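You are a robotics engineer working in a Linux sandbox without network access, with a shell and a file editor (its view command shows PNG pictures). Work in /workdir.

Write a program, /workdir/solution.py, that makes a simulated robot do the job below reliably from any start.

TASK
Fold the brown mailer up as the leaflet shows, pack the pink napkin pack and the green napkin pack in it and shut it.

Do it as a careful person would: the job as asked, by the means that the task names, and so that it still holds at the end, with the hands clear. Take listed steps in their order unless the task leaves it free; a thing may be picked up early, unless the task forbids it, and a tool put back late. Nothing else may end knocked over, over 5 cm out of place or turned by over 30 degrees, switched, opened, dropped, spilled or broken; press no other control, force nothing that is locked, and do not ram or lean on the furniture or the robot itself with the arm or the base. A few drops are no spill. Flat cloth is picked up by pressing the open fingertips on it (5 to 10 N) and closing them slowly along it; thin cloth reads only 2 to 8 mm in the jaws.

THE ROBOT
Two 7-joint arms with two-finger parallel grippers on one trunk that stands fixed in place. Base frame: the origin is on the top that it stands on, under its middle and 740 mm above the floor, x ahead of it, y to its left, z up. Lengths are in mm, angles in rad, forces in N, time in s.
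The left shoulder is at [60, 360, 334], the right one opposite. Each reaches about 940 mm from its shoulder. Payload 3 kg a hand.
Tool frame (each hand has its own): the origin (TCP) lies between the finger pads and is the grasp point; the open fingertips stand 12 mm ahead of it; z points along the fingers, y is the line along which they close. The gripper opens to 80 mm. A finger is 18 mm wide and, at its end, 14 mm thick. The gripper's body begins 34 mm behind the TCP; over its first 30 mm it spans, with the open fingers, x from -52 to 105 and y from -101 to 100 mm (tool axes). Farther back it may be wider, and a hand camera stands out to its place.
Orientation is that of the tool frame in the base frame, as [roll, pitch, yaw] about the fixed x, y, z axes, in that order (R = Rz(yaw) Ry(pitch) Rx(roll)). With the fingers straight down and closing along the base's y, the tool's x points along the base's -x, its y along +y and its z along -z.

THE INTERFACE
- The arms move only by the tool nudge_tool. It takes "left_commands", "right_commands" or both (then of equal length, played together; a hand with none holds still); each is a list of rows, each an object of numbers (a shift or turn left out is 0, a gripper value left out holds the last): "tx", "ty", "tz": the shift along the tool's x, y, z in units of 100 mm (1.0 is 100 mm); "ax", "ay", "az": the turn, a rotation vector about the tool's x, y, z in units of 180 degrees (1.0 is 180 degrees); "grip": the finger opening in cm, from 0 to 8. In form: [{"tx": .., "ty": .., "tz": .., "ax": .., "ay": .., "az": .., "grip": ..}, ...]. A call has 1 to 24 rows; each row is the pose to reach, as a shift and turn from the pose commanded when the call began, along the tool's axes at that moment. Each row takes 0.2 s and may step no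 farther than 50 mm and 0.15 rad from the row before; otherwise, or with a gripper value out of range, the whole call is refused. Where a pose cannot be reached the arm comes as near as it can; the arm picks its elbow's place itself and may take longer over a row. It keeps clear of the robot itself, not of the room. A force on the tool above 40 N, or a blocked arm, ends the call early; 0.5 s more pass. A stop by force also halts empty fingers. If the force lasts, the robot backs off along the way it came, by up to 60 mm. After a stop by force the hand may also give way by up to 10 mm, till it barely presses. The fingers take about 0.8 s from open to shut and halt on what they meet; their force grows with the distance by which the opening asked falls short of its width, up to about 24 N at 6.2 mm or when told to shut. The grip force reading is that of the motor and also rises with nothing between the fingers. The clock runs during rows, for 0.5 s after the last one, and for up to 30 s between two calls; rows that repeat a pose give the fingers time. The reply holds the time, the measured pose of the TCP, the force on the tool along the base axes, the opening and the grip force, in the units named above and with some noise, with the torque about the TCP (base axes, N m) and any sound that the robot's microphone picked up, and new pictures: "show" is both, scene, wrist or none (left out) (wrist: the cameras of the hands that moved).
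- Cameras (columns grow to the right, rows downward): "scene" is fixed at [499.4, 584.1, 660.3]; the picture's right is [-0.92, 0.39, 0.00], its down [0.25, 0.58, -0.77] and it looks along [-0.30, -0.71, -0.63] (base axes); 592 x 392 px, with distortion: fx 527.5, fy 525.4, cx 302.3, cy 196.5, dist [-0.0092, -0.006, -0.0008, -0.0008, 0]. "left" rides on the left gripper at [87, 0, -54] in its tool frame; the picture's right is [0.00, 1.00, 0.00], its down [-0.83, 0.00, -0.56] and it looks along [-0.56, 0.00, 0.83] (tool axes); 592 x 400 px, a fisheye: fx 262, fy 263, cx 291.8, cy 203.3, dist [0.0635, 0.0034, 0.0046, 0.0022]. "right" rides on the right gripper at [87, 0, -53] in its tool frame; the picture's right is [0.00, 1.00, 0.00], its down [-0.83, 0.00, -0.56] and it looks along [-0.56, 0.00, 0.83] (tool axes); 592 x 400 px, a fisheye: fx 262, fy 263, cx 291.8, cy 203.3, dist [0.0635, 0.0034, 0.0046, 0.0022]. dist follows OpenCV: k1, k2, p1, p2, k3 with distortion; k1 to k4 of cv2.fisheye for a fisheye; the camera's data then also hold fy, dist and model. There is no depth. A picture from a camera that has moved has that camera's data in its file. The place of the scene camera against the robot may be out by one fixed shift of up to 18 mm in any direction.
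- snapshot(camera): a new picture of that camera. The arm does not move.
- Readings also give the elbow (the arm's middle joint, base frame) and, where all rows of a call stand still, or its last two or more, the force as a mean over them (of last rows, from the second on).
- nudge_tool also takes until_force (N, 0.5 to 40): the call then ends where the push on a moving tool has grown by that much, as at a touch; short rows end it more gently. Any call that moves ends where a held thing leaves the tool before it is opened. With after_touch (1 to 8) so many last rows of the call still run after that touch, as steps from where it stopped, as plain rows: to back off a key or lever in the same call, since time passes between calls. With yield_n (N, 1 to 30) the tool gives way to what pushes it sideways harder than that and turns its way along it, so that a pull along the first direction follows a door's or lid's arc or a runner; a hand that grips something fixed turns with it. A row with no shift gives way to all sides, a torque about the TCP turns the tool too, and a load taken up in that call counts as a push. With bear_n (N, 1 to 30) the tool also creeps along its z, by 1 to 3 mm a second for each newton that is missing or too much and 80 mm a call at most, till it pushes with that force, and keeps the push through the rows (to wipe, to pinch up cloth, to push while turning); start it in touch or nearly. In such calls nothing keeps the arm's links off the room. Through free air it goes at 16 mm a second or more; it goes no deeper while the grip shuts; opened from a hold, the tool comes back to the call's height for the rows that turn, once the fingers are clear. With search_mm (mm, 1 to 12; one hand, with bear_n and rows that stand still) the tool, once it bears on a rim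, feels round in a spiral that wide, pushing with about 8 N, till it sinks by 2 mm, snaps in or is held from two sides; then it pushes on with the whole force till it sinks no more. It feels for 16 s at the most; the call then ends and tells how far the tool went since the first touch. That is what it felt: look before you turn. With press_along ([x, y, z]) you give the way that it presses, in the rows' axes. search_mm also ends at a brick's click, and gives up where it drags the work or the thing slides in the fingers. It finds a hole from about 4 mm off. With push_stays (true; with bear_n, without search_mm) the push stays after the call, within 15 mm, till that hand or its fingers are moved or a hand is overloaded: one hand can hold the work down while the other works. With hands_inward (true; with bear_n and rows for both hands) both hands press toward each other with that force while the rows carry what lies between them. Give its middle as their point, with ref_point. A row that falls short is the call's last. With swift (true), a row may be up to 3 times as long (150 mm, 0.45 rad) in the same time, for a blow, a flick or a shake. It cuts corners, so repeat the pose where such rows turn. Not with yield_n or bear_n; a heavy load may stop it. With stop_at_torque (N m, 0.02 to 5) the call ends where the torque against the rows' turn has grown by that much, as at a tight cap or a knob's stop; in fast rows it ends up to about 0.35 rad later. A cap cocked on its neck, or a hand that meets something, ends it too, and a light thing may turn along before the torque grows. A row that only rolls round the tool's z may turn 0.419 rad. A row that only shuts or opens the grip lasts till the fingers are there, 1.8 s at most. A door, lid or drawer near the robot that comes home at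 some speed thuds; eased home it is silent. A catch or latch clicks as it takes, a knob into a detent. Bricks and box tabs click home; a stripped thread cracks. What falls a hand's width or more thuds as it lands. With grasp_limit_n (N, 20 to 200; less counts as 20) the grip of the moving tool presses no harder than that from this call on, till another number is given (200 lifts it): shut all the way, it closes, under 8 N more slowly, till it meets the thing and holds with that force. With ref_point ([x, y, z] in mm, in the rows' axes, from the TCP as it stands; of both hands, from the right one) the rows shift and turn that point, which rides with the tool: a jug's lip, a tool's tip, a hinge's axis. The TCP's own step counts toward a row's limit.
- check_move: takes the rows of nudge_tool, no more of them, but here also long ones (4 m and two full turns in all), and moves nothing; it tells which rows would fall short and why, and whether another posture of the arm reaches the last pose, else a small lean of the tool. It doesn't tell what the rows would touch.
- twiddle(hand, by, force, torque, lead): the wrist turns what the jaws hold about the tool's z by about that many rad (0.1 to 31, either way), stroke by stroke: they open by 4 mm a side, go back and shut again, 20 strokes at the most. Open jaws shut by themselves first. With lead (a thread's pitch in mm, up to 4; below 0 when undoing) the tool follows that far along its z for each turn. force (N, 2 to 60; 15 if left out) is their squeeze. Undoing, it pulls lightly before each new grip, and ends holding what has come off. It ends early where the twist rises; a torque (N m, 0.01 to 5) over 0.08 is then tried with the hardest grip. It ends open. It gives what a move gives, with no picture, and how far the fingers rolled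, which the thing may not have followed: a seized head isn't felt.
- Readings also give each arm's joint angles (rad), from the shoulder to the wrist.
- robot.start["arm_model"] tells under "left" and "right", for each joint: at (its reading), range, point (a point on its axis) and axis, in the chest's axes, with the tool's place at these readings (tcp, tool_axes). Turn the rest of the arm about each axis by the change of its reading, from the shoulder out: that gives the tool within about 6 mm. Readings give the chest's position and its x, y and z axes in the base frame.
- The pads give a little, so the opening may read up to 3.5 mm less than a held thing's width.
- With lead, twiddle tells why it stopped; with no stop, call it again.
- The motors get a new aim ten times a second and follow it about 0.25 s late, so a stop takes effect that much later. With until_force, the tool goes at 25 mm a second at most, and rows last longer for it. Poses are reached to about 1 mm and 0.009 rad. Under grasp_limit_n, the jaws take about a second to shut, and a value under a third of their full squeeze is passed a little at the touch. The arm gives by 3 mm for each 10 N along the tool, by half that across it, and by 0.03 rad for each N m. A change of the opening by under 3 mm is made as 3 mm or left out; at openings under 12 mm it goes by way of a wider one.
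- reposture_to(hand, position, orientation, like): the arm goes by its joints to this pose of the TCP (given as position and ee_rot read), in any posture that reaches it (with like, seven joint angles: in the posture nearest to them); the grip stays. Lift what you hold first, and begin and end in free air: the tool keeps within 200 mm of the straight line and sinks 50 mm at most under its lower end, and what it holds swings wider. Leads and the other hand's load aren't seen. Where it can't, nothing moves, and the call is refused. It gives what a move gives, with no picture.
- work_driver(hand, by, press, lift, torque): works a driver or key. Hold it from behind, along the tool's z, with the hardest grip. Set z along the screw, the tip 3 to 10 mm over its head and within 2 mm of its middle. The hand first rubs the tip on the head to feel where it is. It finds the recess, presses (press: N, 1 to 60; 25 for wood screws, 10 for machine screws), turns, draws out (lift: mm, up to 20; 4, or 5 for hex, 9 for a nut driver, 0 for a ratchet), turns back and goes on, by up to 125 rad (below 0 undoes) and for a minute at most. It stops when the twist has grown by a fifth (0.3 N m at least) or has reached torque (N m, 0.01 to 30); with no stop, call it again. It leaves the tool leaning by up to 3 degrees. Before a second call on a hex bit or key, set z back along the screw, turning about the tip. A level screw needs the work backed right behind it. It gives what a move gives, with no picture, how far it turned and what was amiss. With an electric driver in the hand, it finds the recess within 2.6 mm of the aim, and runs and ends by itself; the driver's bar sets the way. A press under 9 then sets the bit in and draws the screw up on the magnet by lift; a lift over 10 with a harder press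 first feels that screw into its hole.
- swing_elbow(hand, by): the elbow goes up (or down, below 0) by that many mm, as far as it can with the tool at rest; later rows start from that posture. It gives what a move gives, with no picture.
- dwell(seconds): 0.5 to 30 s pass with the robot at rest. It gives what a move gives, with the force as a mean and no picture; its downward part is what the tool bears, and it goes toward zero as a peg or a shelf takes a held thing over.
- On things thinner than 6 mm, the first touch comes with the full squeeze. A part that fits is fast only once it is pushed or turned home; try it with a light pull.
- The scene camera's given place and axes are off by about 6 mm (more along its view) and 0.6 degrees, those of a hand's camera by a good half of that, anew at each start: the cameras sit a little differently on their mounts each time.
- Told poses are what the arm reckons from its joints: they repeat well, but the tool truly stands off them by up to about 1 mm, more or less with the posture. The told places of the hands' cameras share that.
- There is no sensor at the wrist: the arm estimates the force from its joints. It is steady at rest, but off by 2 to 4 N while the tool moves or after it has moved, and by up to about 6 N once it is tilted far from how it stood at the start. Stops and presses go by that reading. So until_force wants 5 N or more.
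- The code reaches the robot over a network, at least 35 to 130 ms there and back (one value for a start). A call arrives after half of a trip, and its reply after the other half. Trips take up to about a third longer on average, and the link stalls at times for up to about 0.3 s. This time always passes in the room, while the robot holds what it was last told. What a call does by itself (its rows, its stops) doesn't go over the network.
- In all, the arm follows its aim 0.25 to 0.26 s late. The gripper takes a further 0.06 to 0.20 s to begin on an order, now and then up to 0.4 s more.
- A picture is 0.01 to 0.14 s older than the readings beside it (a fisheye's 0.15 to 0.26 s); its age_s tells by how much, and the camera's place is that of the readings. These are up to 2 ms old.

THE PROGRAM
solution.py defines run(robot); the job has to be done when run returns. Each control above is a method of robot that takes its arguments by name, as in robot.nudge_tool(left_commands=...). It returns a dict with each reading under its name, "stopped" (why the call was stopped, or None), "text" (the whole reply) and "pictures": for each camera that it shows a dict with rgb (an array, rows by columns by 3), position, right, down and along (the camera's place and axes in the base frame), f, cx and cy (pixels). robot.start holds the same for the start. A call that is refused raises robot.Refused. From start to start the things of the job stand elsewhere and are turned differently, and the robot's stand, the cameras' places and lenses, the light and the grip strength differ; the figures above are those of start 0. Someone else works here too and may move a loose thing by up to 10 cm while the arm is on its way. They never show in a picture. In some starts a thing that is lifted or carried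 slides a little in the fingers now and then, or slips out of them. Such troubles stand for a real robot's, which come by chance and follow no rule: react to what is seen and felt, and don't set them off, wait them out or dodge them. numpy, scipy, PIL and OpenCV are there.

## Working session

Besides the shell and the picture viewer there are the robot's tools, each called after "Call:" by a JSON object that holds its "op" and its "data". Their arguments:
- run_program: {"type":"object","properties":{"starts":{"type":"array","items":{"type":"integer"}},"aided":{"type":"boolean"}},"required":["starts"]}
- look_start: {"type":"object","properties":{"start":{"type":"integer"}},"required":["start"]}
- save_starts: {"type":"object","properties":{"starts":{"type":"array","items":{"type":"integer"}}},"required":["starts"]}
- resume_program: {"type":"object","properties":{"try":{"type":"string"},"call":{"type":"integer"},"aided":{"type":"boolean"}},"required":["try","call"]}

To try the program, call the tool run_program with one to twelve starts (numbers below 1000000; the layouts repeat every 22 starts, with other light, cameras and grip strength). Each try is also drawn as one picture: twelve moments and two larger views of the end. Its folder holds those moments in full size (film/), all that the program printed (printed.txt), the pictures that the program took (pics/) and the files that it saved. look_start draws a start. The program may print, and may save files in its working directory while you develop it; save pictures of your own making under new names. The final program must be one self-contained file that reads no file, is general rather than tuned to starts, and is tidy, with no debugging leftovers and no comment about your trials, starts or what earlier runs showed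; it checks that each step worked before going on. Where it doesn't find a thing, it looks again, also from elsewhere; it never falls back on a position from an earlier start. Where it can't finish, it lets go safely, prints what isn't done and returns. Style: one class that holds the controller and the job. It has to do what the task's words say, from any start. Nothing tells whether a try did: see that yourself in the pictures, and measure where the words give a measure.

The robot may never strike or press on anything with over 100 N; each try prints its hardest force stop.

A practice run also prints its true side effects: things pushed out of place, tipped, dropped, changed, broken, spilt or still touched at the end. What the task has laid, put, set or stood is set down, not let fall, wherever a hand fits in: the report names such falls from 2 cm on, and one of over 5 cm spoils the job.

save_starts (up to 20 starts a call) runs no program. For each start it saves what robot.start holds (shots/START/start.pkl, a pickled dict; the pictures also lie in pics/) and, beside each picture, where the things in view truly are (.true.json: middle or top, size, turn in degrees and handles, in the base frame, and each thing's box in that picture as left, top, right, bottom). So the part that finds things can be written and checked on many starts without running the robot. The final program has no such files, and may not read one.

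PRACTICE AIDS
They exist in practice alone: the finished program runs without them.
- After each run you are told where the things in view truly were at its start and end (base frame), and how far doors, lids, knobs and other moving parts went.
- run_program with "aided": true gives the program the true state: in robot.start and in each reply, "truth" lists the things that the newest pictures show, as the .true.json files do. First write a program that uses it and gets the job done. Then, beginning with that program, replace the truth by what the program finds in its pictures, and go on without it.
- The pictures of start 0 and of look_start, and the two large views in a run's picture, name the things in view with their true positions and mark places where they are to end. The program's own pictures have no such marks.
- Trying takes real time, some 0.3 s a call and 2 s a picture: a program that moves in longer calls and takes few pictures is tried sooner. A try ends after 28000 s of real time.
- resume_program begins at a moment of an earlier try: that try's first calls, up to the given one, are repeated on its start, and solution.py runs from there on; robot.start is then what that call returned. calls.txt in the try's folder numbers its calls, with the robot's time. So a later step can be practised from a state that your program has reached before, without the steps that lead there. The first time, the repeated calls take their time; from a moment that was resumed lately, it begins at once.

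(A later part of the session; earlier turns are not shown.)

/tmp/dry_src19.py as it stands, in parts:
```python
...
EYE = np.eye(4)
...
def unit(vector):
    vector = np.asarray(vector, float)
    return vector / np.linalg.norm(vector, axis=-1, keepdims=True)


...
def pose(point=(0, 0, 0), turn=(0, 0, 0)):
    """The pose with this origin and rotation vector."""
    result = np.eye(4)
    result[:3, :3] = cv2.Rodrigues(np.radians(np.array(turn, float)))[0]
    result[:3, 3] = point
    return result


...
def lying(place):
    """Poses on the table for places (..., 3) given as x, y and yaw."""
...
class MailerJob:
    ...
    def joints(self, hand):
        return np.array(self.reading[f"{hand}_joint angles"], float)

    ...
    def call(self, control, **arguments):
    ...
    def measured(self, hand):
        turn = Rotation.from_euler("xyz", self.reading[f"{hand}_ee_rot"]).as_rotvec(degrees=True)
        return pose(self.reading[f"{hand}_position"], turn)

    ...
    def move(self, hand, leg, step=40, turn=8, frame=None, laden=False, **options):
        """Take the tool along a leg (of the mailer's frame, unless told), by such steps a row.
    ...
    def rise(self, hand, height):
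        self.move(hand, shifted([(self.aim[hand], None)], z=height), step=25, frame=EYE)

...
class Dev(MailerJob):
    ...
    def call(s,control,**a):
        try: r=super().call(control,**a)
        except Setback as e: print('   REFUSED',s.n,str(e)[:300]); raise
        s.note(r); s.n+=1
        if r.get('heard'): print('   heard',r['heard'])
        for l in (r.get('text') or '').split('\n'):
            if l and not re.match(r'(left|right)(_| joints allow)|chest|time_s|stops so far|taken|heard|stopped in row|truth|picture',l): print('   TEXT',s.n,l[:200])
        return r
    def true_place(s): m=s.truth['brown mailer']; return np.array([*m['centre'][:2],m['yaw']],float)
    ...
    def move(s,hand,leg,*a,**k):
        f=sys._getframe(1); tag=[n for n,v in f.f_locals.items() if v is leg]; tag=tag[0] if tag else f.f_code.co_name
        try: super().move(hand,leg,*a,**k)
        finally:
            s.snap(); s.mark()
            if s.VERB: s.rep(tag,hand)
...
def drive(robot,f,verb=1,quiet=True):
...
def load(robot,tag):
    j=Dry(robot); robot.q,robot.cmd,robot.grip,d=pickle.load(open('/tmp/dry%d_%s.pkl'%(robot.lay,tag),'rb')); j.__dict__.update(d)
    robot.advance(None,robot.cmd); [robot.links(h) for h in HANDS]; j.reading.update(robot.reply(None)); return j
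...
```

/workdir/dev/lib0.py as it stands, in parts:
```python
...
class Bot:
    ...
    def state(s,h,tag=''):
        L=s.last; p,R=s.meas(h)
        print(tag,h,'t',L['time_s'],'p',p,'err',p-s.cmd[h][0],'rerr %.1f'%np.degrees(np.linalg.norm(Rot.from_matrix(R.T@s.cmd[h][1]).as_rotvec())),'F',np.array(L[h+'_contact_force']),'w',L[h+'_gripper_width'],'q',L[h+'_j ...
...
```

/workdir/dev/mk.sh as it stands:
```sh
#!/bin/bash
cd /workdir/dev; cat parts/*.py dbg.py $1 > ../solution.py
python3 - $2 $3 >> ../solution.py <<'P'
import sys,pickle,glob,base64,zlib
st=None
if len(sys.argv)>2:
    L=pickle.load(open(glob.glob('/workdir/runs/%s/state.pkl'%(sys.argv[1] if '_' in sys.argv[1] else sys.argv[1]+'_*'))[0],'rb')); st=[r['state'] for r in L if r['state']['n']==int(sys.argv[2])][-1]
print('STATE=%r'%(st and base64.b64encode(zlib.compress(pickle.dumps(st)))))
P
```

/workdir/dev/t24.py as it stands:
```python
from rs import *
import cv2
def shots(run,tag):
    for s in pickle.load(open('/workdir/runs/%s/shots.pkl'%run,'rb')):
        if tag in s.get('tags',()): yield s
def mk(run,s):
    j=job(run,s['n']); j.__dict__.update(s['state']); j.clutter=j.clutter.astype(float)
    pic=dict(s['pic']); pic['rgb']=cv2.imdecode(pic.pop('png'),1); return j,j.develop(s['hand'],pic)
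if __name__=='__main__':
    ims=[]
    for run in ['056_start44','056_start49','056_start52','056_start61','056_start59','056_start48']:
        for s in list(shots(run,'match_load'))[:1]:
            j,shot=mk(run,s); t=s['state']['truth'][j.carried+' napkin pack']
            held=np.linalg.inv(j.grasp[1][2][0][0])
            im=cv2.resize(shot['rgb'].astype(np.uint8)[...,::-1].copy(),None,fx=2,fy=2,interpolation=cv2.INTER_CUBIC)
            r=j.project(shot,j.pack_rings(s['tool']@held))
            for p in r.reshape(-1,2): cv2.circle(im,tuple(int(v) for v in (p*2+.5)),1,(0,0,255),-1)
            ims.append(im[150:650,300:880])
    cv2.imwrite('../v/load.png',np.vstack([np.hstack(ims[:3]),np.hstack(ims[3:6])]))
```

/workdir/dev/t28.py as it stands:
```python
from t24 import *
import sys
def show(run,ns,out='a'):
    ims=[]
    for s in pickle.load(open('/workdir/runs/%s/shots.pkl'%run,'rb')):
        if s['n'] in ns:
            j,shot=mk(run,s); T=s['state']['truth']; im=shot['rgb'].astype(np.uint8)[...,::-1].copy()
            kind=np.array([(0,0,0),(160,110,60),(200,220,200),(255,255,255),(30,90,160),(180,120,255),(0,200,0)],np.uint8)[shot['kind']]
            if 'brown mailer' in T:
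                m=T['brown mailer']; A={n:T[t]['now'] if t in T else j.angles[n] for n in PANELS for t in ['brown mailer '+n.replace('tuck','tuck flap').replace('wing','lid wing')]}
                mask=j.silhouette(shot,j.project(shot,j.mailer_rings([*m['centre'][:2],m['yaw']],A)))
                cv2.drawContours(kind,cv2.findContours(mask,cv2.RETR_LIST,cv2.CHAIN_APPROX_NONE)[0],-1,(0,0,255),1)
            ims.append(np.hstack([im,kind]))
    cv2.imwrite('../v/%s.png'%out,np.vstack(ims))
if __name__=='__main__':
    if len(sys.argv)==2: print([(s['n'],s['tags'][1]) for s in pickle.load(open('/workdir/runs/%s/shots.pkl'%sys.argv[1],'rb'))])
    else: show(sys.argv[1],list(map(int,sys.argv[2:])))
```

```bash
cd /workdir/dev; python3 t28.py 064_start19; sed -n '/^ *15[2-9] /p;/^ *19[0-9] /p' ../runs/064_start20/log.txt | cut -c1-150; grep -n "alone drag" ../runs/064_start20/log.txt | cut -c1-150; grep -A9 "^drag" ../runs/064_start3/log.txt | cut -c1-150; grep -h "steadied" ../runs/063*/log.txt | grep "w79\|w80" | awk '{print $5,$7}' | tr '\n' ' '
```

```text
[(8, 'tour'), (12, 'tour'), (15, 'tour'), (19, 'tour'), (25, 'tour'), (29, 'tour'), (32, 'tour'), (36, 'tour'), (46, 'park'), (63, 'until'), (74, 'drag'), (92, 'find_mailer'), (98, 'drag'), (107, 'find_mailer'), (111, 'drag'), (125, 'find_mailer'), (135, 'drag'), (149, 'find_mailer'), (157, 'find_mailer'), (165, 'find_mailer'), (173, 'find_mailer'), (181, 'find_mailer'), (189, 'find_mailer')]
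  156 glance [-0.   0.3 -0.3] 0.003 0.003 true [0.8 0.2 0.7]
157 drag M-0+1+1  |l F-1,-0,1 w59.7
158 down M-0+1+1  |l F0,-2,9 w59.7 e2
159 drag M+76-34-0  |l F-0,-0,0 w59.7
  193 glance [-1.1  0.3 -0.2] 0.003 0.003 true [0.6 0.7 0.3]
194 drag M-1+1+0  |l F-1,0,0 w59.7
195 down M-1+1+0  |l F0,-1,8 w59.7 e2
196 drag M+88-36+0  |l F-2,0,2 w59.7
197 rise M+88-36+0  |l F1,-1,0 w59.7
22:  alone drag left [  2.6 159.5  15.3] [1.33, 0.41, 0.01, 2.25, 0.75, 0.25, 1.9] gap 33 {'shunned': ['right'], 'least': 8.0}
31:  alone drag left [ 40.8 152.3  15.3] [1.28, 0.32, 0.03, 2.47, 0.68, 0.01, -0.72] gap 33 {'shunned': ['right'], 'least': 8.0}
39:  alone drag left [33.8 81.  15.3] [1.34, 0.14, 0.02, 2.65, 1.44, 0.09, 1.46] gap 33 {'shunned': ['right'], 'least': 8.0}
47:  alone drag left [35.8 83.6 15.3] [1.16, 0.07, -0.01, 2.74, 1.42, 0.17, 1.25] gap 33 {'shunned': ['right'], 'least': 8.0}
55:  alone drag left [39.3 30.5 15.3] [0.86, -0.08, 0.01, 2.9, 1.0, 0.4, 0.91] gap 33 {'shunned': ['right'], 'least': 8.0}
63:  alone drag left [39.6 31.  15.3] [0.61, -0.09, 0.03, 2.9, 0.88, 0.47, 0.82] gap 33 {'shunned': ['right'], 'least': 8.0}
71:  alone drag left [39.8 31.5 15.3] [0.55, -0.08, -0.07, 2.88, 0.78, 0.5, 0.78] gap 33 {'shunned': ['right'], 'least': 8.0}
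79:  alone drag left [39.9 31.7 15.3] [0.43, -0.08, 0.01, 2.87, 0.77, 0.52, 0.75] gap 33 {'shunned': ['right'], 'least': 8.0}
87:  alone drag left [40.  32.  15.3] [0.28, -0.06, 0.09, 2.85, 0.74, 0.54, 0.72] gap 33 {'shunned': ['right'], 'least': 8.0}
95:  alone drag left [ 40.6 -16.7  15.3] [0.16, -0.13, 0.06, 2.93, 0.68, 0.56, 0.64] gap 33 {'shunned': ['right'], 'least': 8.0}
103:  alone drag left [ 40.6 -16.7  15.3] [0.19, -0.13, 0.02, 2.94, 0.68, 0.56, 0.65] gap 33 {'shunned': ['right'], 'least': 8.0}
111:  alone drag left [ 38.9 100.   15.3] [0.17, 0.13, -0.04, 2.58, 0.62, 0.61, 0.77] gap 33 {'shunned': ['right'], 'least': 8.0}
179:  alone drag left [-39.9 128.4  15.3] [0.26, 0.42, -0.02, 2.32, -0.11, 0.05, -2.98] gap 33 {'shunned': [], 'least': 8.0}
drag [165.1 172.   95.7] [275.  -20.   95.7]
  alone drag right [40.1 17.9 15.3] [0.23, 0.89, 1.08, 2.2, -1.18, 0.5, 0.01] gap 31 {'shunned': ['left'], 'least': 8.0}
  70 glance [-1.3  0.3 -0. ] 0.004 0.003 true [-0.1 -0.   0.3]
71 drag M-0+0+0  |r F-0,1,1 w59.9
72 down M+1-0+0  |r F-3,-1,6 w59.9 e3
73 drag M+12+5-3  |r F3,0,5 w59.9 e2
74 rise M+12+5-3  |r F1,0,-0 w59.9
80 find[0.0] [207.2 100.1  93.2] err [-0.1  0.2 -0.2]  
drag [207.2 100.1  93.2] [275.  -20.   93.2]
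  alone drag right [39.4 19.4 15.3] [1.34, 0.28, 0.03, 2.43, 0.93, 0.27, 1.54] gap 33 {'shunned': ['left'], 'least': 8.0}
  85 glance [-0.1  2.6  0.1] 0.003 0.002 true [-0.2 -0.1 -0.2]
86 drag M-0+0-0  |r F0,-2,1 w59.9
87 down M-0+0-0  |r F-1,-1,8 w60.2 e2
88 drag M-3-3-4  |r F5,3,8 w59.9 e2
89 rise M-4-3-4  |r F-0,-2,-1 w59.9
93 find[0.001] [259.1  13.9  89.2] err [-0.9  1.  -0.2]  
prepared left side right [259.1  13.9  89.2] hold [0] way [0] cpu10 gap 32
  97 glance [-1.3  0.2  0. ] 0.002 0.002 true [-1.1 -0.9 -0.2]
F6,-0,23 e7 F0,2,31 e7 F5,3,23 e7 F-1,2,34 e7 F-5,-0,26 e7 F6,-2,24 e7 F-4,4,20 e7 F-1,-4,24 e7 F5,2,23 e7 F1,1,30 e7 F-5,1,21 e7 F-1,-0,30 e7 F-6,-2,24 e7 F-5,-0,21 e7 F-5,3,21 e6 F1,1,27 e6 F5,4,22 e7 F-6,-0,25 e7 F-5,2,22 e7 F-2,-1,28 e7 F-3,0,31 e7 F-6,-2,23 e7 F-6,-0,21 e7 F1,-5,25 e7 
```

```bash
cd /workdir/dev; python3 t28.py 064_start19 92 125 149; python3 - <<'E'
import pickle,numpy as np
np.set_printoptions(precision=2,suppress=True)
for run in ('064_start20','063_start66'):
  for r in pickle.load(open('/workdir/runs/%s/state.pkl'%run,'rb')):
    s=r['state']
    if run[:3]=='064' and s['n'] in (237,238,270,271,157,158,159,195,196):
        h='right' if s['n']>200 else 'left'; R=r['reading']; print(s['n'],s['aim'][h][:3,3],R[h+'_position'],R[h+'_contact_force'],R[h+'_joint angles'])
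E
```

```text
157 [339.83 195.61  23.28] [339.6, 196.0, 23.4] [-0.1, 1.0, 1.3] [0.548, 0.269, 0.003, 2.747, 1.241, 0.37, 0.351]
158 [339.83 195.61  15.28] [339.1, 195.9, 17.3] [-1.9, 0.1, 9.0] [0.545, 0.293, 0.01, 2.735, 1.269, 0.363, 0.325]
159 [352.7 217.   17.5] [352.7, 217.0, 17.5] [-0.3, 0.5, 0.4] [0.51, 0.295, -0.037, 2.728, 1.199, 0.386, 0.316]
195 [343.62 277.18  15.28] [343.5, 277.5, 17.5] [-0.6, -0.2, 7.8] [0.227, 0.264, 0.07, 2.801, 1.129, 0.36, 0.229]
196 [347.4 283.6  17.5] [347.4, 283.6, 17.5] [0.3, 2.0, 1.6] [0.218, 0.265, 0.052, 2.796, 1.101, 0.367, 0.232]
237 [432.08 330.55  16.  ] [431.9, 330.3, 16.3] [2.0, 0.9, -2.0] [1.056, 1.251, 0.038, 0.873, -0.04, 1.016, 1.147]
238 [432.08 330.55   8.  ] [432.7, 331.1, 14.4] [1.1, -2.7, 7.9] [1.058, 1.265, 0.037, 0.853, -0.042, 1.023, 1.148]
270 [442.92 328.07  16.  ] [442.6, 327.9, 16.4] [2.6, -0.7, 0.5] [1.051, 1.278, 0.026, 0.824, -0.03, 1.042, 1.419]
271 [442.92 328.07   8.  ] [443.3, 329.0, 14.5] [1.6, -0.4, 10.1] [1.051, 1.292, 0.026, 0.803, -0.03, 1.047, 1.419]
```

View /workdir/v/a.png

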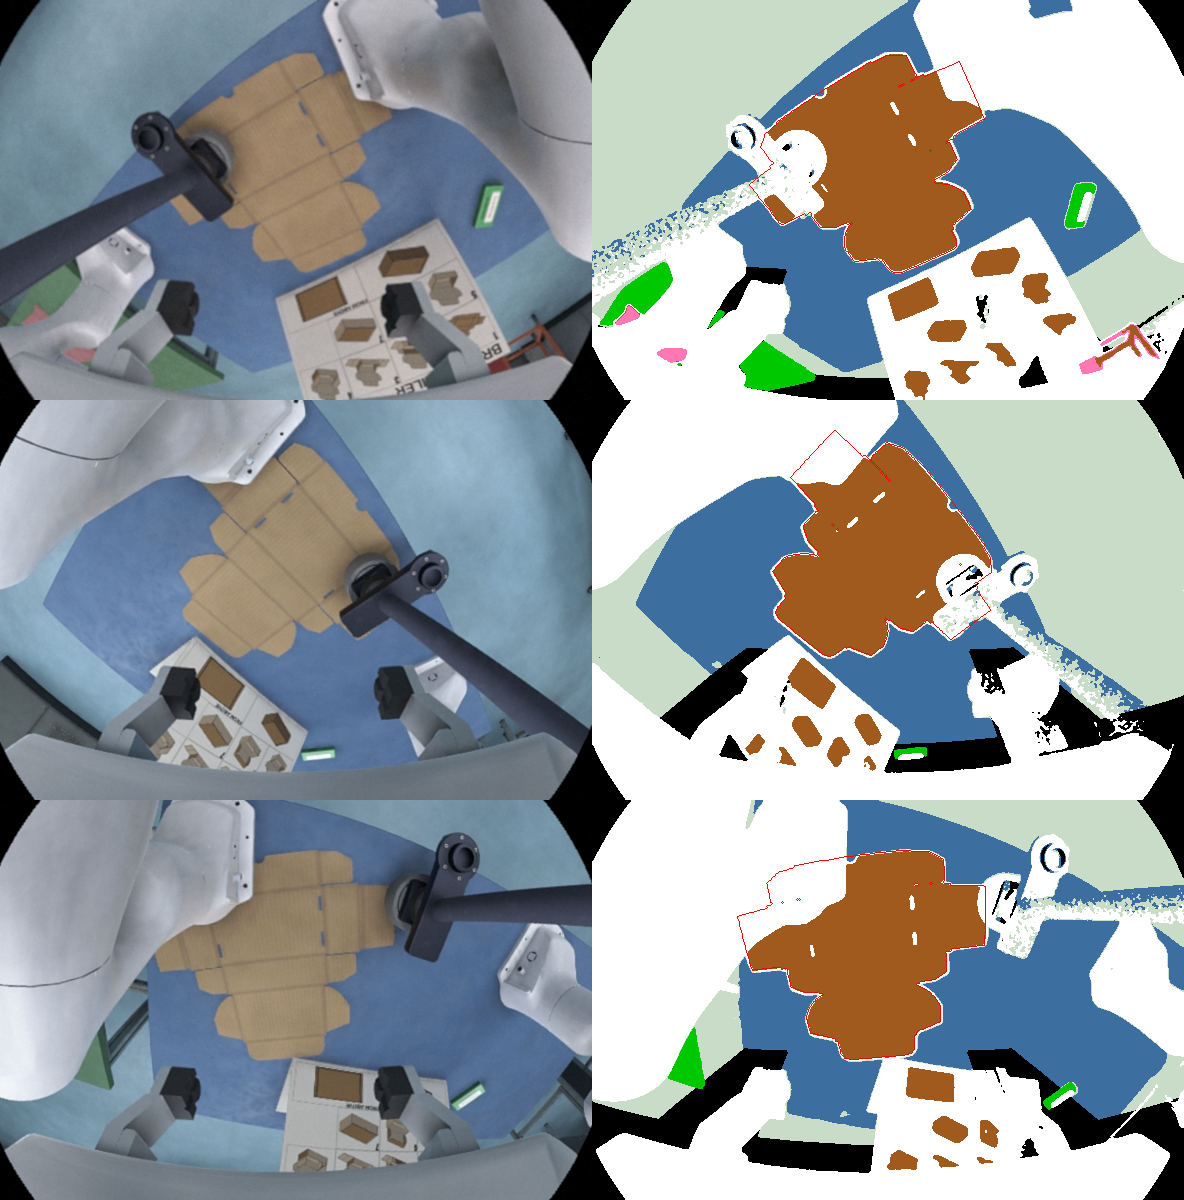

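```bash
cd /workdir/runs; sed -n '156,161p;194,198p' 064_start20/calls.txt | cut -c1-300; ls 064_start20; grep -l "bear_n" /workdir/dev/old/*/*.py /workdir/dev/old/*.py /workdir/dev/[ex]*.py | tr '\n' ' '; grep -h -B3 -A6 "bear_n" /workdir/dev/old/parts_038/6_job.py | cut -c1-170 | head -60; cat /workdir/dev/x11.py
```

```text
156 322.5 s snapshot
157 324.1 s nudge_tool
158 325.9 s nudge_tool
159 327.6 s nudge_tool
160 328.9 s nudge_tool
161 330.4 s reposture_to
194 385.1 s nudge_tool
195 386.9 s nudge_tool
196 388.2 s nudge_tool
197 389.6 s nudge_tool
198 391.1 s reposture_to
calls.txt
film
film.png
log.txt
pics
printed.txt
shots.pkl
solution.py
state.pkl
def run(robot):
    def f(j):
        hand,stroke,place,joints=j.grasp
        w,spot,q=j.parking(hand,j.carried,stroke); print(spot,q,j.joints(hand),j.joints(OTHER[hand]))
        nodes=j.route(hand,j.joints(hand),q,j.joints(OTHER[hand]),j.place,DEMANDS[:3]); print(nodes.round(2))
        def tp(hand,joints):
            aim = j.as_right(hand, j.link_frames(joints)[8])
            try:
                j.call("reposture_to", hand=hand, position=aim[:3, 3].tolist(), orientation=Rotation.from_matrix(aim[:3, :3]).as_euler("xyz").tolist(), like=joints.tolist())
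                print('ok',joints,j.joints(hand)); return True
            except Setback as e: print('no',joints,e); return False
        a,b=nodes[:2]
        if not tp(hand,b):
            for k in np.linspace(a,b,4)[1:]:
                if not tp(hand,k): break
    Dev.GUARD=False; drive(robot,f,quiet=False)
```

```bash
cd /workdir/dev; cat > x13.py <<'E'
def run(robot):
    def f(j):
        hand='left'; fr=lying(j.place); A=j.aim[hand].copy(); head=unit(np.array([425-313.2,420-238.8,0]))
        def trial(name,dz,step,sign=1,length=100,**opt):
            A0=j.aim[hand].copy(); p0=j.true_place(); t0=j.reading['time_s']
            if 'bear_n' in opt: opt['press_along']=(A0[:3,:3].T@(0,0,-1)).tolist()
            D=pose((0,0,-8))@A0
            j.move(hand,[(D,60)],step=1.5,frame=EYE); z=j.measured(hand)[2,3]-D[2,3]
            D=pose((0,0,z-dz))@D
            try: j.move(hand,[(D,60),(pose(sign*length*head)@D,60)],step=step,frame=EYE,**opt); r='ok'
            except Setback as e: r=str(e)[:200]
            print(name,r,'hand',j.measured(hand)[:3,3]-D[:3,3],'blank',j.true_place()-p0,'F',j.reading[hand+'_contact_force'],'t %.1f'%(j.reading['time_s']-t0))
            j.aim[hand]=j.measured(hand) if 'bear_n' in opt else j.aim[hand]
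            j.rise(hand,20); print('   after rise',j.measured(hand)[:3,3]-j.aim[hand][:3,3])
            B=pose(np.append((j.true_place()-P0)[:2],0))@A
            import scipy
            j.call('reposture_to',hand=hand,position=(B[:3,3]+(0,0,20)).tolist(),orientation=Rotation.from_matrix(B[:3,:3]).as_euler('xyz').tolist(),like=j.joints(hand).tolist()); j.aim[hand]=pose((0,0,20))@B
            j.move(hand,[(B,60)],frame=EYE,step=10)
        P0=j.true_place()
        trial('bear 8',1.5,8,bear_n=8)
        trial('back bear 8',1.5,8,-1,bear_n=8)
        trial('slow',1.5,3)
        trial('back slow',1.5,3,-1)
        trial('bear 5 slow',1.5,4,bear_n=5)
        trial('back bear 5',1.5,8,-1,bear_n=5)
        trial('base',1.5,8)
    Dev.GUARD=False; drive(robot,f,verb=0,quiet=False)
E
./mk.sh x13.py 064_start20 157
```

```text
(no output)
```

Call:
{"op": "resume_program", "data": {"try": "064_start20", "call": 157, "aided": true}}

```text
start 20: the program ran to its end; ended at 395 s after 38 calls; force stops 2, the hardest at 40 N; side effects: none; picture: runs/065_start20/film.png
truly, at the start (base frame, mm): brown mailer middle [57.0, -189.0, 2.0], turned -93.0 degrees; pink napkin pack middle [8.0, 134.0, 8.0], turned -28.0 degrees; brown mailer inside top [61.0, -189.0, 3.0], turned -93.0 degrees; green napkin pack middle [181.0, -534.0, 8.0], turned 34.0 degrees; mailer leaflet middle [475.0, -311.0, 133.0], turned -100.0 degrees; brown mailer tuck flap middle [315.0, -204.0, 2.0], turned to -0.0 degrees (shut 90.0, open 0.0); brown mailer left lid wing middle [240.0, -91.0, 2.0], turned to 0.0 degrees (shut 90.0, open 0.0)
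truly, at the end (base frame, mm): brown mailer middle [368.0, 279.0, 2.0], turned -96.0 degrees; pink napkin pack middle [594.0, -48.0, 8.0], turned -70.0 degrees; brown mailer inside top [372.0, 279.0, 3.0], turned -96.0 degrees; green napkin pack middle [181.0, -534.0, 8.0], turned 34.0 degrees; brown mailer back wall middle [457.0, 269.0, 2.0], turned to -0.0 degrees (shut 90.0, open 0.0); brown mailer right outer wall middle [354.0, 152.0, 2.0], turned to 0.0 degrees (shut 90.0, open 0.0); brown mailer right back ear middle [442.0, 149.0, 2.0], turned to 0.2 degrees (shut 90.0, open 0.0); brown mailer right wall top middle [350.0, 119.0, 2.0], turned to 0.0 degrees (shut 90.0, open 0.0); brown mailer right front ear middle [268.0, 168.0, 2.0], turned to 0.1 degrees (shut 90.0, open 0.0); brown mailer lid middle [543.0, 259.0, 2.0], turned to 0.0 degrees (shut 90.0, open 0.0); brown mailer right inner wall middle [347.0, 87.0, 2.0], turned to 0.0 degrees (shut 90.0, open 0.0); brown mailer right lid wing middle [532.0, 151.0, 2.0], turned to 0.2 degrees (shut 90.0, open 0.0); brown mailer left outer wall middle [383.0, 406.0, 2.0], turned to 0.1 degrees (shut 90.0, open 0.0); brown mailer left back ear middle [469.0, 390.0, 2.0], turned to 0.2 degrees (shut 90.0, open 0.0); brown mailer left wall top middle [386.0, 439.0, 2.0], turned to 0.0 degrees (shut 90.0, open 0.0); brown mailer left lid wing middle [556.0, 367.0, 2.0], turned to 0.2 degrees (shut 90.0, open 0.0)
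truly, parts that move: brown mailer tuck flap turns from 90 (shut) to 0 (open) degrees: -0 at the start, -0 to 0.3 on the way, 0.3 at the end; brown mailer left lid wing turns from 90 (shut) to 0 (open) degrees: 0 at the start, 0 to 0.2 on the way, 0.2 at the end; brown mailer lid turns from 90 (shut) to 0 (open) degrees: -0 at the start, -0 to -0 on the way, 0 at the end; brown mailer left back ear turns from 90 (shut) to 0 (open) degrees: 0 at the start, 0 to 0.2 on the way, 0.2 at the end; brown mailer back wall turns from 90 (shut) to 0 (open) degrees: -0 at the start, -0 to -0 on the way, -0 at the end; brown mailer right lid wing turns from 90 (shut) to 0 (open) degrees: 0 at the start, 0 to 0.2 on the way, 0.2 at the end; brown mailer right back ear turns from 90 (shut) to 0 (open) degrees: 0 at the start, 0 to 0.2 on the way, 0.2 at the end; brown mailer left inner wall turns from 90 (shut) to 0 (open) degrees: 0 at the start, 0 to 0 on the way, 0 at the end
state at 157 [0, 0]
bear 8 ok hand [52.3 84.8  1.6] blank [27. 38. -1.] F [-1.8, -0.3, 6.0] t 5.2
   after rise [-0.6  0.4 -1.7]
back bear 8 the left hand was stopped in row 14 (left hand): the force on the tool passed its limit at 40 N (the readings are from after the stop); the commanded pose is now the measured one hand [-51.7 -81.8   1.6] blank [-21. -41.   1.] F [-0.6, 1.3, 1.2] t 5.4
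   after rise [0.7 0.6 0. ]
slow ok hand [52.6 85.3  1.4] blank [31. 41. -1.] F [-1.1, -0.9, 5.9] t 9.9
   after rise [-1.  -0.  -0.1]
back slow ok hand [-53.1 -84.9   1.6] blank [-20. -40.   0.] F [1.1, 2.8, 4.4] t 9.9
   after rise [ 0.7 -0.2 -0.1]
bear 5 slow ok hand [53.  84.9  1.7] blank [25. 34.  0.] F [-1.7, -2.6, 5.8] t 8.3
   after rise [ 0.   0.6 -1.3]
back bear 5 ok hand [-51.5 -85.5   1.9] blank [-14. -30.   1.] F [-0.2, 3.3, 5.5] t 5.1
   after rise [-1.1  0.3 -1.5]
base ok hand [52.2 85.7  1.4] blank [26. 37.  0.] F [-1.1, -0.9, 5.4] t 5.2
   after rise [-0.4 -0.4 -0.4]
== end: call 195 t395 cpu1
```

```bash
cd /workdir/dev; wc parts/*; cat parts/1_head.py; cat mk.sh; cat x8.py
```

```text
  250  1849 11710 parts/1_head.py
  279  1737 15327 parts/2_arm.py
  163   887  8608 parts/3_move.py
  337  2149 19474 parts/4_see.py
  205  1663 11693 parts/5_strokes.py
  599  3499 31971 parts/6_job.py
 1833 11784 98783 total
"""Fold a roll-end mailer, pack two napkin packs in it and shut it, with two arms.

Lengths are in mm, joint angles in rad and all other angles in degrees. Poses are 4 x 4
matrices. The mailer's frame lies under the middle of its base, y towards the lid, z up.
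A stroke is a list of legs, and a leg is a list of (tool pose, finger opening).
"""
import itertools
from collections import namedtuple
from contextlib import contextmanager, suppress

import cv2
import numpy as np
from scipy.ndimage import map_coordinates
from scipy.optimize import least_squares
from scipy.sparse.csgraph import dijkstra
from scipy.spatial.transform import Rotation

HANDS = ("left", "right")
OTHER = {"left": "right", "right": "left"}
SIDES = {"left": -1, "right": 1}
UP = np.array([0.0, 0.0, 1.0])
EYE = np.eye(4)
FLIP_X = np.diag([-1.0, 1, 1, 1])
FLIP_Y = np.diag([1.0, -1, 1, 1])


def unit(vector):
    vector = np.asarray(vector, float)
    return vector / np.linalg.norm(vector, axis=-1, keepdims=True)


def cos_sin(angle):
    return np.cos(np.radians(angle)), np.sin(np.radians(angle))


def pose(point=(0, 0, 0), turn=(0, 0, 0)):
    """The pose with this origin and rotation vector."""
    result = np.eye(4)
    result[:3, :3] = cv2.Rodrigues(np.radians(np.array(turn, float)))[0]
    result[:3, 3] = point
    return result


def about(point, turn):
    """A turn about an axis through a point."""
    return pose(point, turn) @ pose(np.negative(point))


def lying(place):
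    """Poses on the table for places (..., 3) given as x, y and yaw."""
    place = np.asarray(place, float)
    cos, sin = cos_sin(place[..., 2])
    result = np.tile(EYE, place.shape[:-1] + (1, 1))
    result[..., 0, 0] = result[..., 1, 1] = cos
    result[..., 1, 0], result[..., 0, 1] = sin, -sin
    result[..., :2, 3] = place[..., :2]
    return result


def carry(frame, points):
    """Points (n, 3) of one or more frames, in the frames' parent."""
    return points @ frame[..., :3, :3].swapaxes(-1, -2) + frame[..., None, :3, 3]


def grid(*axes):
    return np.array(list(itertools.product(*axes)), float)


def wrap(angle):
    return (angle + 180) % 360 - 180


def effort(places, other):
    """How far places (..., 3) are from another one; a degree counts as much as a mm."""
    return np.linalg.norm((places - other)[..., :2], axis=-1) + np.abs(wrap(places[..., 2] - other[2]))


def tool(tip, along, camera):
    """The tool pose with the middle of the fingertips at tip."""
    along = unit(along)
    camera = unit(camera - along * (along @ camera))
    result = np.eye(4)
    result[:3] = np.column_stack([camera, np.cross(along, camera), along, tip - 12 * along])
    return result


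def jaws(point, lean, toward, camera, across=0):
    """A hand that closes along toward and leans that way; point lies across from its tips' middle."""
    toward = np.array([*toward, 0.0])
    cos, sin = cos_sin(lean)
    tip = np.asarray(point) - across * (cos * toward - sin * UP)
    return tool(tip, -sin * toward - cos * UP, camera * np.cross(toward, UP))


def tipped(point, lean, toward):
    """A hand that has its camera on the side toward and leans that way."""
    toward = np.array([*toward, 0.0])
    cos, sin = cos_sin(lean)
    return tool(np.asarray(point, float), -sin * toward - cos * UP, toward)


def shifted(leg, x=0, y=0, z=0, gap=None):
    """A leg of one pose: the last pose of leg, shifted."""
    return [(pose((x, y, z)) @ leg[-1][0], leg[-1][1] if gap is None else gap)]


def mirrored(stroke, side):
    """A stroke written for the mailer's right side, on the given side."""
    return [[(FLIP_X @ aim @ FLIP_Y if side < 0 else aim, gap) for aim, gap in leg] for leg in stroke]


def distance(first, second):
    """The shift and the turn between two poses."""
    cos = (np.trace(first[:3, :3].T @ second[:3, :3]) - 1) / 2
    return np.linalg.norm(second[:3, 3] - first[:3, 3]), np.degrees(np.arccos(np.clip(cos, -1, 1)))


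def between(first, second, step, turn):
    """Evenly spaced poses after first, up to second."""
    count = int(max(1, np.ceil(np.max(np.divide(distance(first, second), (step, turn))))))
    swing = Rotation.from_matrix(first[:3, :3].T @ second[:3, :3]).as_rotvec(degrees=True)
    shift = second[:3, 3] - first[:3, 3]
    return [pose(shift * share) @ first @ pose(turn=swing * share)
            for share in np.arange(1, count + 1) / count]


# The right arm (the left one is its mirror image): joints, and balls that stand for its links.
SHOULDER = np.array([60.0, -360.0, 0.0])
LOWEST = np.array([-2.862, -1.728, -2.862, 0.72, -2.862, -0.576, -3.648])
HIGHEST = np.array([2.862, 1.728, 2.862, 3.037, 2.862, 3.124, 2.077])
JOINT_SIGN = np.array([1.0, 1, 1, -1, 1, -1, 1])
JOINT_ZERO = np.array([0, 0, 0, 0, 0, np.pi, np.pi / 4])
LINKS = [pose(turn=(twist, 0, 0)) @ pose((length, 0, offset)) for length, twist, offset in (
    (0, 0, 334), (0, -90, 0), (0, 90, 316), (82.5, 90, 0), (-82.5, -90, 384), (0, 90, 0), (88, 90, 0))]
FLANGE = pose((0, 0, 207.2), (0, 0, 135))
BALLS = np.array([  # link, x, y, z, radius
    (0, 0, 0, 30, 80), (0, 0, 0, 110, 62), (0, -90, 0, 20, 85),
    (1, 0, 0, -150, 57), (1, 0, -40, -75, 62), (1, 0, -75, 0, 66),
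    (2, 0, 0, 0, 60), (2, 0, 0, 75, 66), (2, 0, -75, 40, 62), (2, 0, -170, 0, 57),
    (3, 0, 0, -90, 57), (3, 41, 30, -45, 62), (3, 82, 60, 0, 64),
    (4, 0, 0, 60, 64), (4, -41, 55, 30, 62), (4, -82, 115, 0, 57),
    (5, 0, 10, -215, 57), (5, 0, 45, -165, 44), (5, 0, 76, -120, 35), (5, 0, 95, -70, 38),
    (5, 0, 70, 0, 54), (5, 0, 97, -5, 50),
    (6, 0, 0, 5, 57), (6, 44, 15, 0, 54), (6, 88, -15, 0, 50), (6, 88, 45, 0, 51),
    (7, 0, 0, 78, 49), (7, 55, 55, 84, 24),
    (8, 0, 0, -70, 38), (8, 0, 36, -70, 38), (8, 0, -36, -70, 38), (8, 0, 70, -58, 34),
    (8, 0, -70, -58, 34), (8, 0, 72, -80, 34), (8, 0, -72, -80, 34), (8, -40, 0, -70, 26),
    (8, 94, 0, -70, 21), (8, 62, 0, -84, 15), (8, 0, 0, -10, 24),
    (8, 0, 45, -8, 22), (8, 0, -45, -8, 22)], float)
BALL_LINK, BALL_RADIUS = BALLS[:, 0].astype(int), BALLS[:, 4]
BALL_CENTRE = np.column_stack([BALLS[:, 1:4], np.ones(len(BALLS))])
ROOT, OUTER, WRIST, HAND = BALL_LINK <= 2, BALL_LINK >= 3, BALL_LINK >= 5, BALL_LINK == 8
PALM = HAND & (BALLS[:, 3] < -34)
SWINGING = OUTER & (np.arange(len(BALLS)) < 24)  # the balls whose place a tool pose leaves open
SWIVELS = (0, -0.35, 0.35, -0.7, 0.7, -1.1, 1.1, -1.5, 1.5)
HOME = tipped((170, -750, 330), 0, (-1, 0))
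LENS = np.array([87.0, 0.0, -54.0])  # a hand's camera, in the tool's frame
AMPLE = 22  # a clearance that needs no bettering
# The clearances that a way should keep, how much less at its ends, and what a hop costs that keeps no more.
DEMANDS = (33, 2, 0), (15, 6, 4), (5, 12, 12), (-20, 35, 40)
TALLEST = 270  # nothing on the table is taller
JUT = 20  # a fingertip gets under card that juts this far over the table's edge
INLAND = [(0, 0, 55)]  # the middle of the folded mailer keeps this far from the table's edge
BACKED = [(-70, -59, 20)]  # the table lies under the hand that holds the front wall
LID_HOLDS = (-8, 16, -1), (-5, 22, 1), (-20, 12, 1), (-45, 0, 1)  # holds on the front wall that clear the wings

# Obstacles are boxes: frame, lowest corner, highest corner.
POST = [(EYE, (-44, -44, 0), (44, 44, 80)), (EYE, (-100, -32, 75), (55, 32, 110)),
        (EYE, (-20, -20, 0), (20, 20, 1000))]
ARM_FEET = [(EYE, (-95, y - 90, 0), (135, y + 90, 300)) for y in (-360, 360)]

# The mailer's blank: for each panel its parent, a point and the axis of its crease, and its outline.
CARD = 3.0
PANELS = {
    "base": (None, None, None, [(-98.2, -59), (98.2, -59), (98.2, 59), (-98.2, 59)]),
    "front wall": ("base", (0, -59), (-1, 0), [(-94.8, -116.7), (94.8, -116.7), (94.8, -59), (-94.8, -59)]),
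    "back wall": ("base", (0, 59), (1, 0), [(-94.8, 59), (94.8, 59), (94.8, 117.7), (-94.8, 117.7)]),
    "lid": ("back wall", (0, 117.7), (1, 0), [(-86, 117.7), (86, 117.7), (86, 232.3), (-86, 232.3)]),
    "tuck": ("lid", (0, 232.3), (1, 0), [(80.5, 232.3), (80.5, 264), (75, 278), (61, 283.3),
                                         (-61, 283.3), (-75, 278), (-80.5, 264), (-80.5, 232.3)])}
EAR = [(94.8, 61.5), (145, 61.5), (148, 64.5), (148, 98), (124, 112), (94.8, 114)]
SIDE_PANELS = {
    "front ear": ("front wall", [(x, -y) for x, y in EAR]),
    "back ear": ("back wall", EAR),
    "outer wall": ("base", [(98.2, -59.3), (157.3, -59.3), (157.3, 59.3), (98.2, 59.3)]),
    "wall top": ("{} outer wall", [(157.3, -55), (164.2, -55), (164.2, 55), (157.3, 55)]),
    "inner wall": ("{} wall top", [(164.2, -55), (219.5, -52.5), (219.5, 52.5), (164.2, 55)]),
    "wing": ("lid", [(86, 121), (98, 125), (113, 136), (126, 152), (134.5, 168), (134.5, 206), (86, 224)])}
PANELS.update({
    f"{side} {name}": (parent.format(side), (sign * outline[0][0], 0), (0, -sign),
                       [(sign * x, y) for x, y in outline])
    for side, sign in SIDES.items() for name, (parent, outline) in SIDE_PANELS.items()})
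LID, TUCK = 114.6, 51.7  # their lengths
SET = 0.595  # the share of its widest fold that a crease keeps
EAR_SET = 70  # an ear folded less than this is in the side wall's way
WING_SET = 83  # a wing folded less than this lands on the side wall
PACK = np.array([105.0, 52.0, 16.0])
PINCH = 48  # the opening that holds a pack without crushing it
GRASPS = [(lean, offset, skew) for lean, offset in ((0, 22), (-25, -25), (-25, 25), (25, 30), (-42, -30))
          for skew in (0, -20, 20)]
COLOURS = ("pink", "green")

# The kinds of pixels, and their tints: log(red / green) and log(blue / green), less the table's.
UNSEEN, TABLE, FLOOR, WHITE, BROWN, PINK, GREEN = range(7)
TINTS = np.array([(0, 0), (0.04, -0.175), (0.19, -0.23), (0.39, -0.5), (0.48, -0.13), (-0.12, -0.45)], np.float32)
ROOM = (TABLE, FLOOR)
FRINGE = 0.8  # a thing's colour spreads by so many pixels past its edge
GOOD_MATCH, FAIR_MATCH = 0.012, 0.06  # shares of a silhouette that a picture may belie
OVERVIEWS = ((70, -600), 180, -4, 450), ((260, -150), 180, 6, 480)  # target, bearing, tilt, distance
CELL = 2  # the map of the table's plane
MAP = np.stack(np.meshgrid(np.arange(-600, 900, CELL), np.arange(-1100, 1100, CELL), 0, indexing="ij"), -1)[:, :, 0]


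# A task: the working hand, the ways to make each of its strokes, the ways in which the other hand may
# hold the mailer meanwhile (none: it rests), the points of the mailer (x, y, how far) that have to lie
# so far inside the table's edge (below 0: outside of it), and the side of the mailer that is worked on.
Task = namedtuple("Task", "hand strokes holds points side", defaults=((), (), None))


class Setback(Exception):
    """A step did not go as it should."""


class MailerJob:
    """The controller and the job."""

    def __init__(self, robot):
        self.robot = robot
        self.reading = dict(robot.start)
        self.aim = {hand: self.measured(hand) for hand in HANDS}
        self.place = None
        self.angles = dict.fromkeys(PANELS, 0.0)
        self.packs = {}
        self.carried = self.grasp = None
        self.holds = {}
        self.doubted = self.station = None
        self.failures, self.setbacks = [], 0
        self.clicks = 0
        self.bent, self.locked = set(), set()
        self.shut = False
        self.chance = np.random.default_rng(0)
        self.blank_rings = np.array([self.rings(outline, CARD) for *_, outline in PANELS.values()])
        self.table_tints = {}
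        self.mounts = dict.fromkeys(HANDS, EYE)
        # Until it has been surveyed, the table counts as endless and as covered with tall things.
        self.table = np.array([(1.0, 0.0, 9999.0)])
        self.clutter = np.full(MAP.shape[:2], -999.0)
        self.seen_angles = dict(self.angles)
        self.packed = {}

#!/bin/bash
cd /workdir/dev; cat parts/*.py dbg.py $1 > ../solution.py
python3 - $2 $3 >> ../solution.py <<'P'
import sys,pickle,glob,base64,zlib
st=None
if len(sys.argv)>2:
    L=pickle.load(open(glob.glob('/workdir/runs/%s/state.pkl'%(sys.argv[1] if '_' in sys.argv[1] else sys.argv[1]+'_*'))[0],'rb')); st=[r['state'] for r in L if r['state']['n']==int(sys.argv[2])][-1]
print('STATE=%r'%(st and base64.b64encode(zlib.compress(pickle.dumps(st)))))
P
def run(robot):
    Dev.GUARD=False; drive(robot,lambda j:j.run())
```

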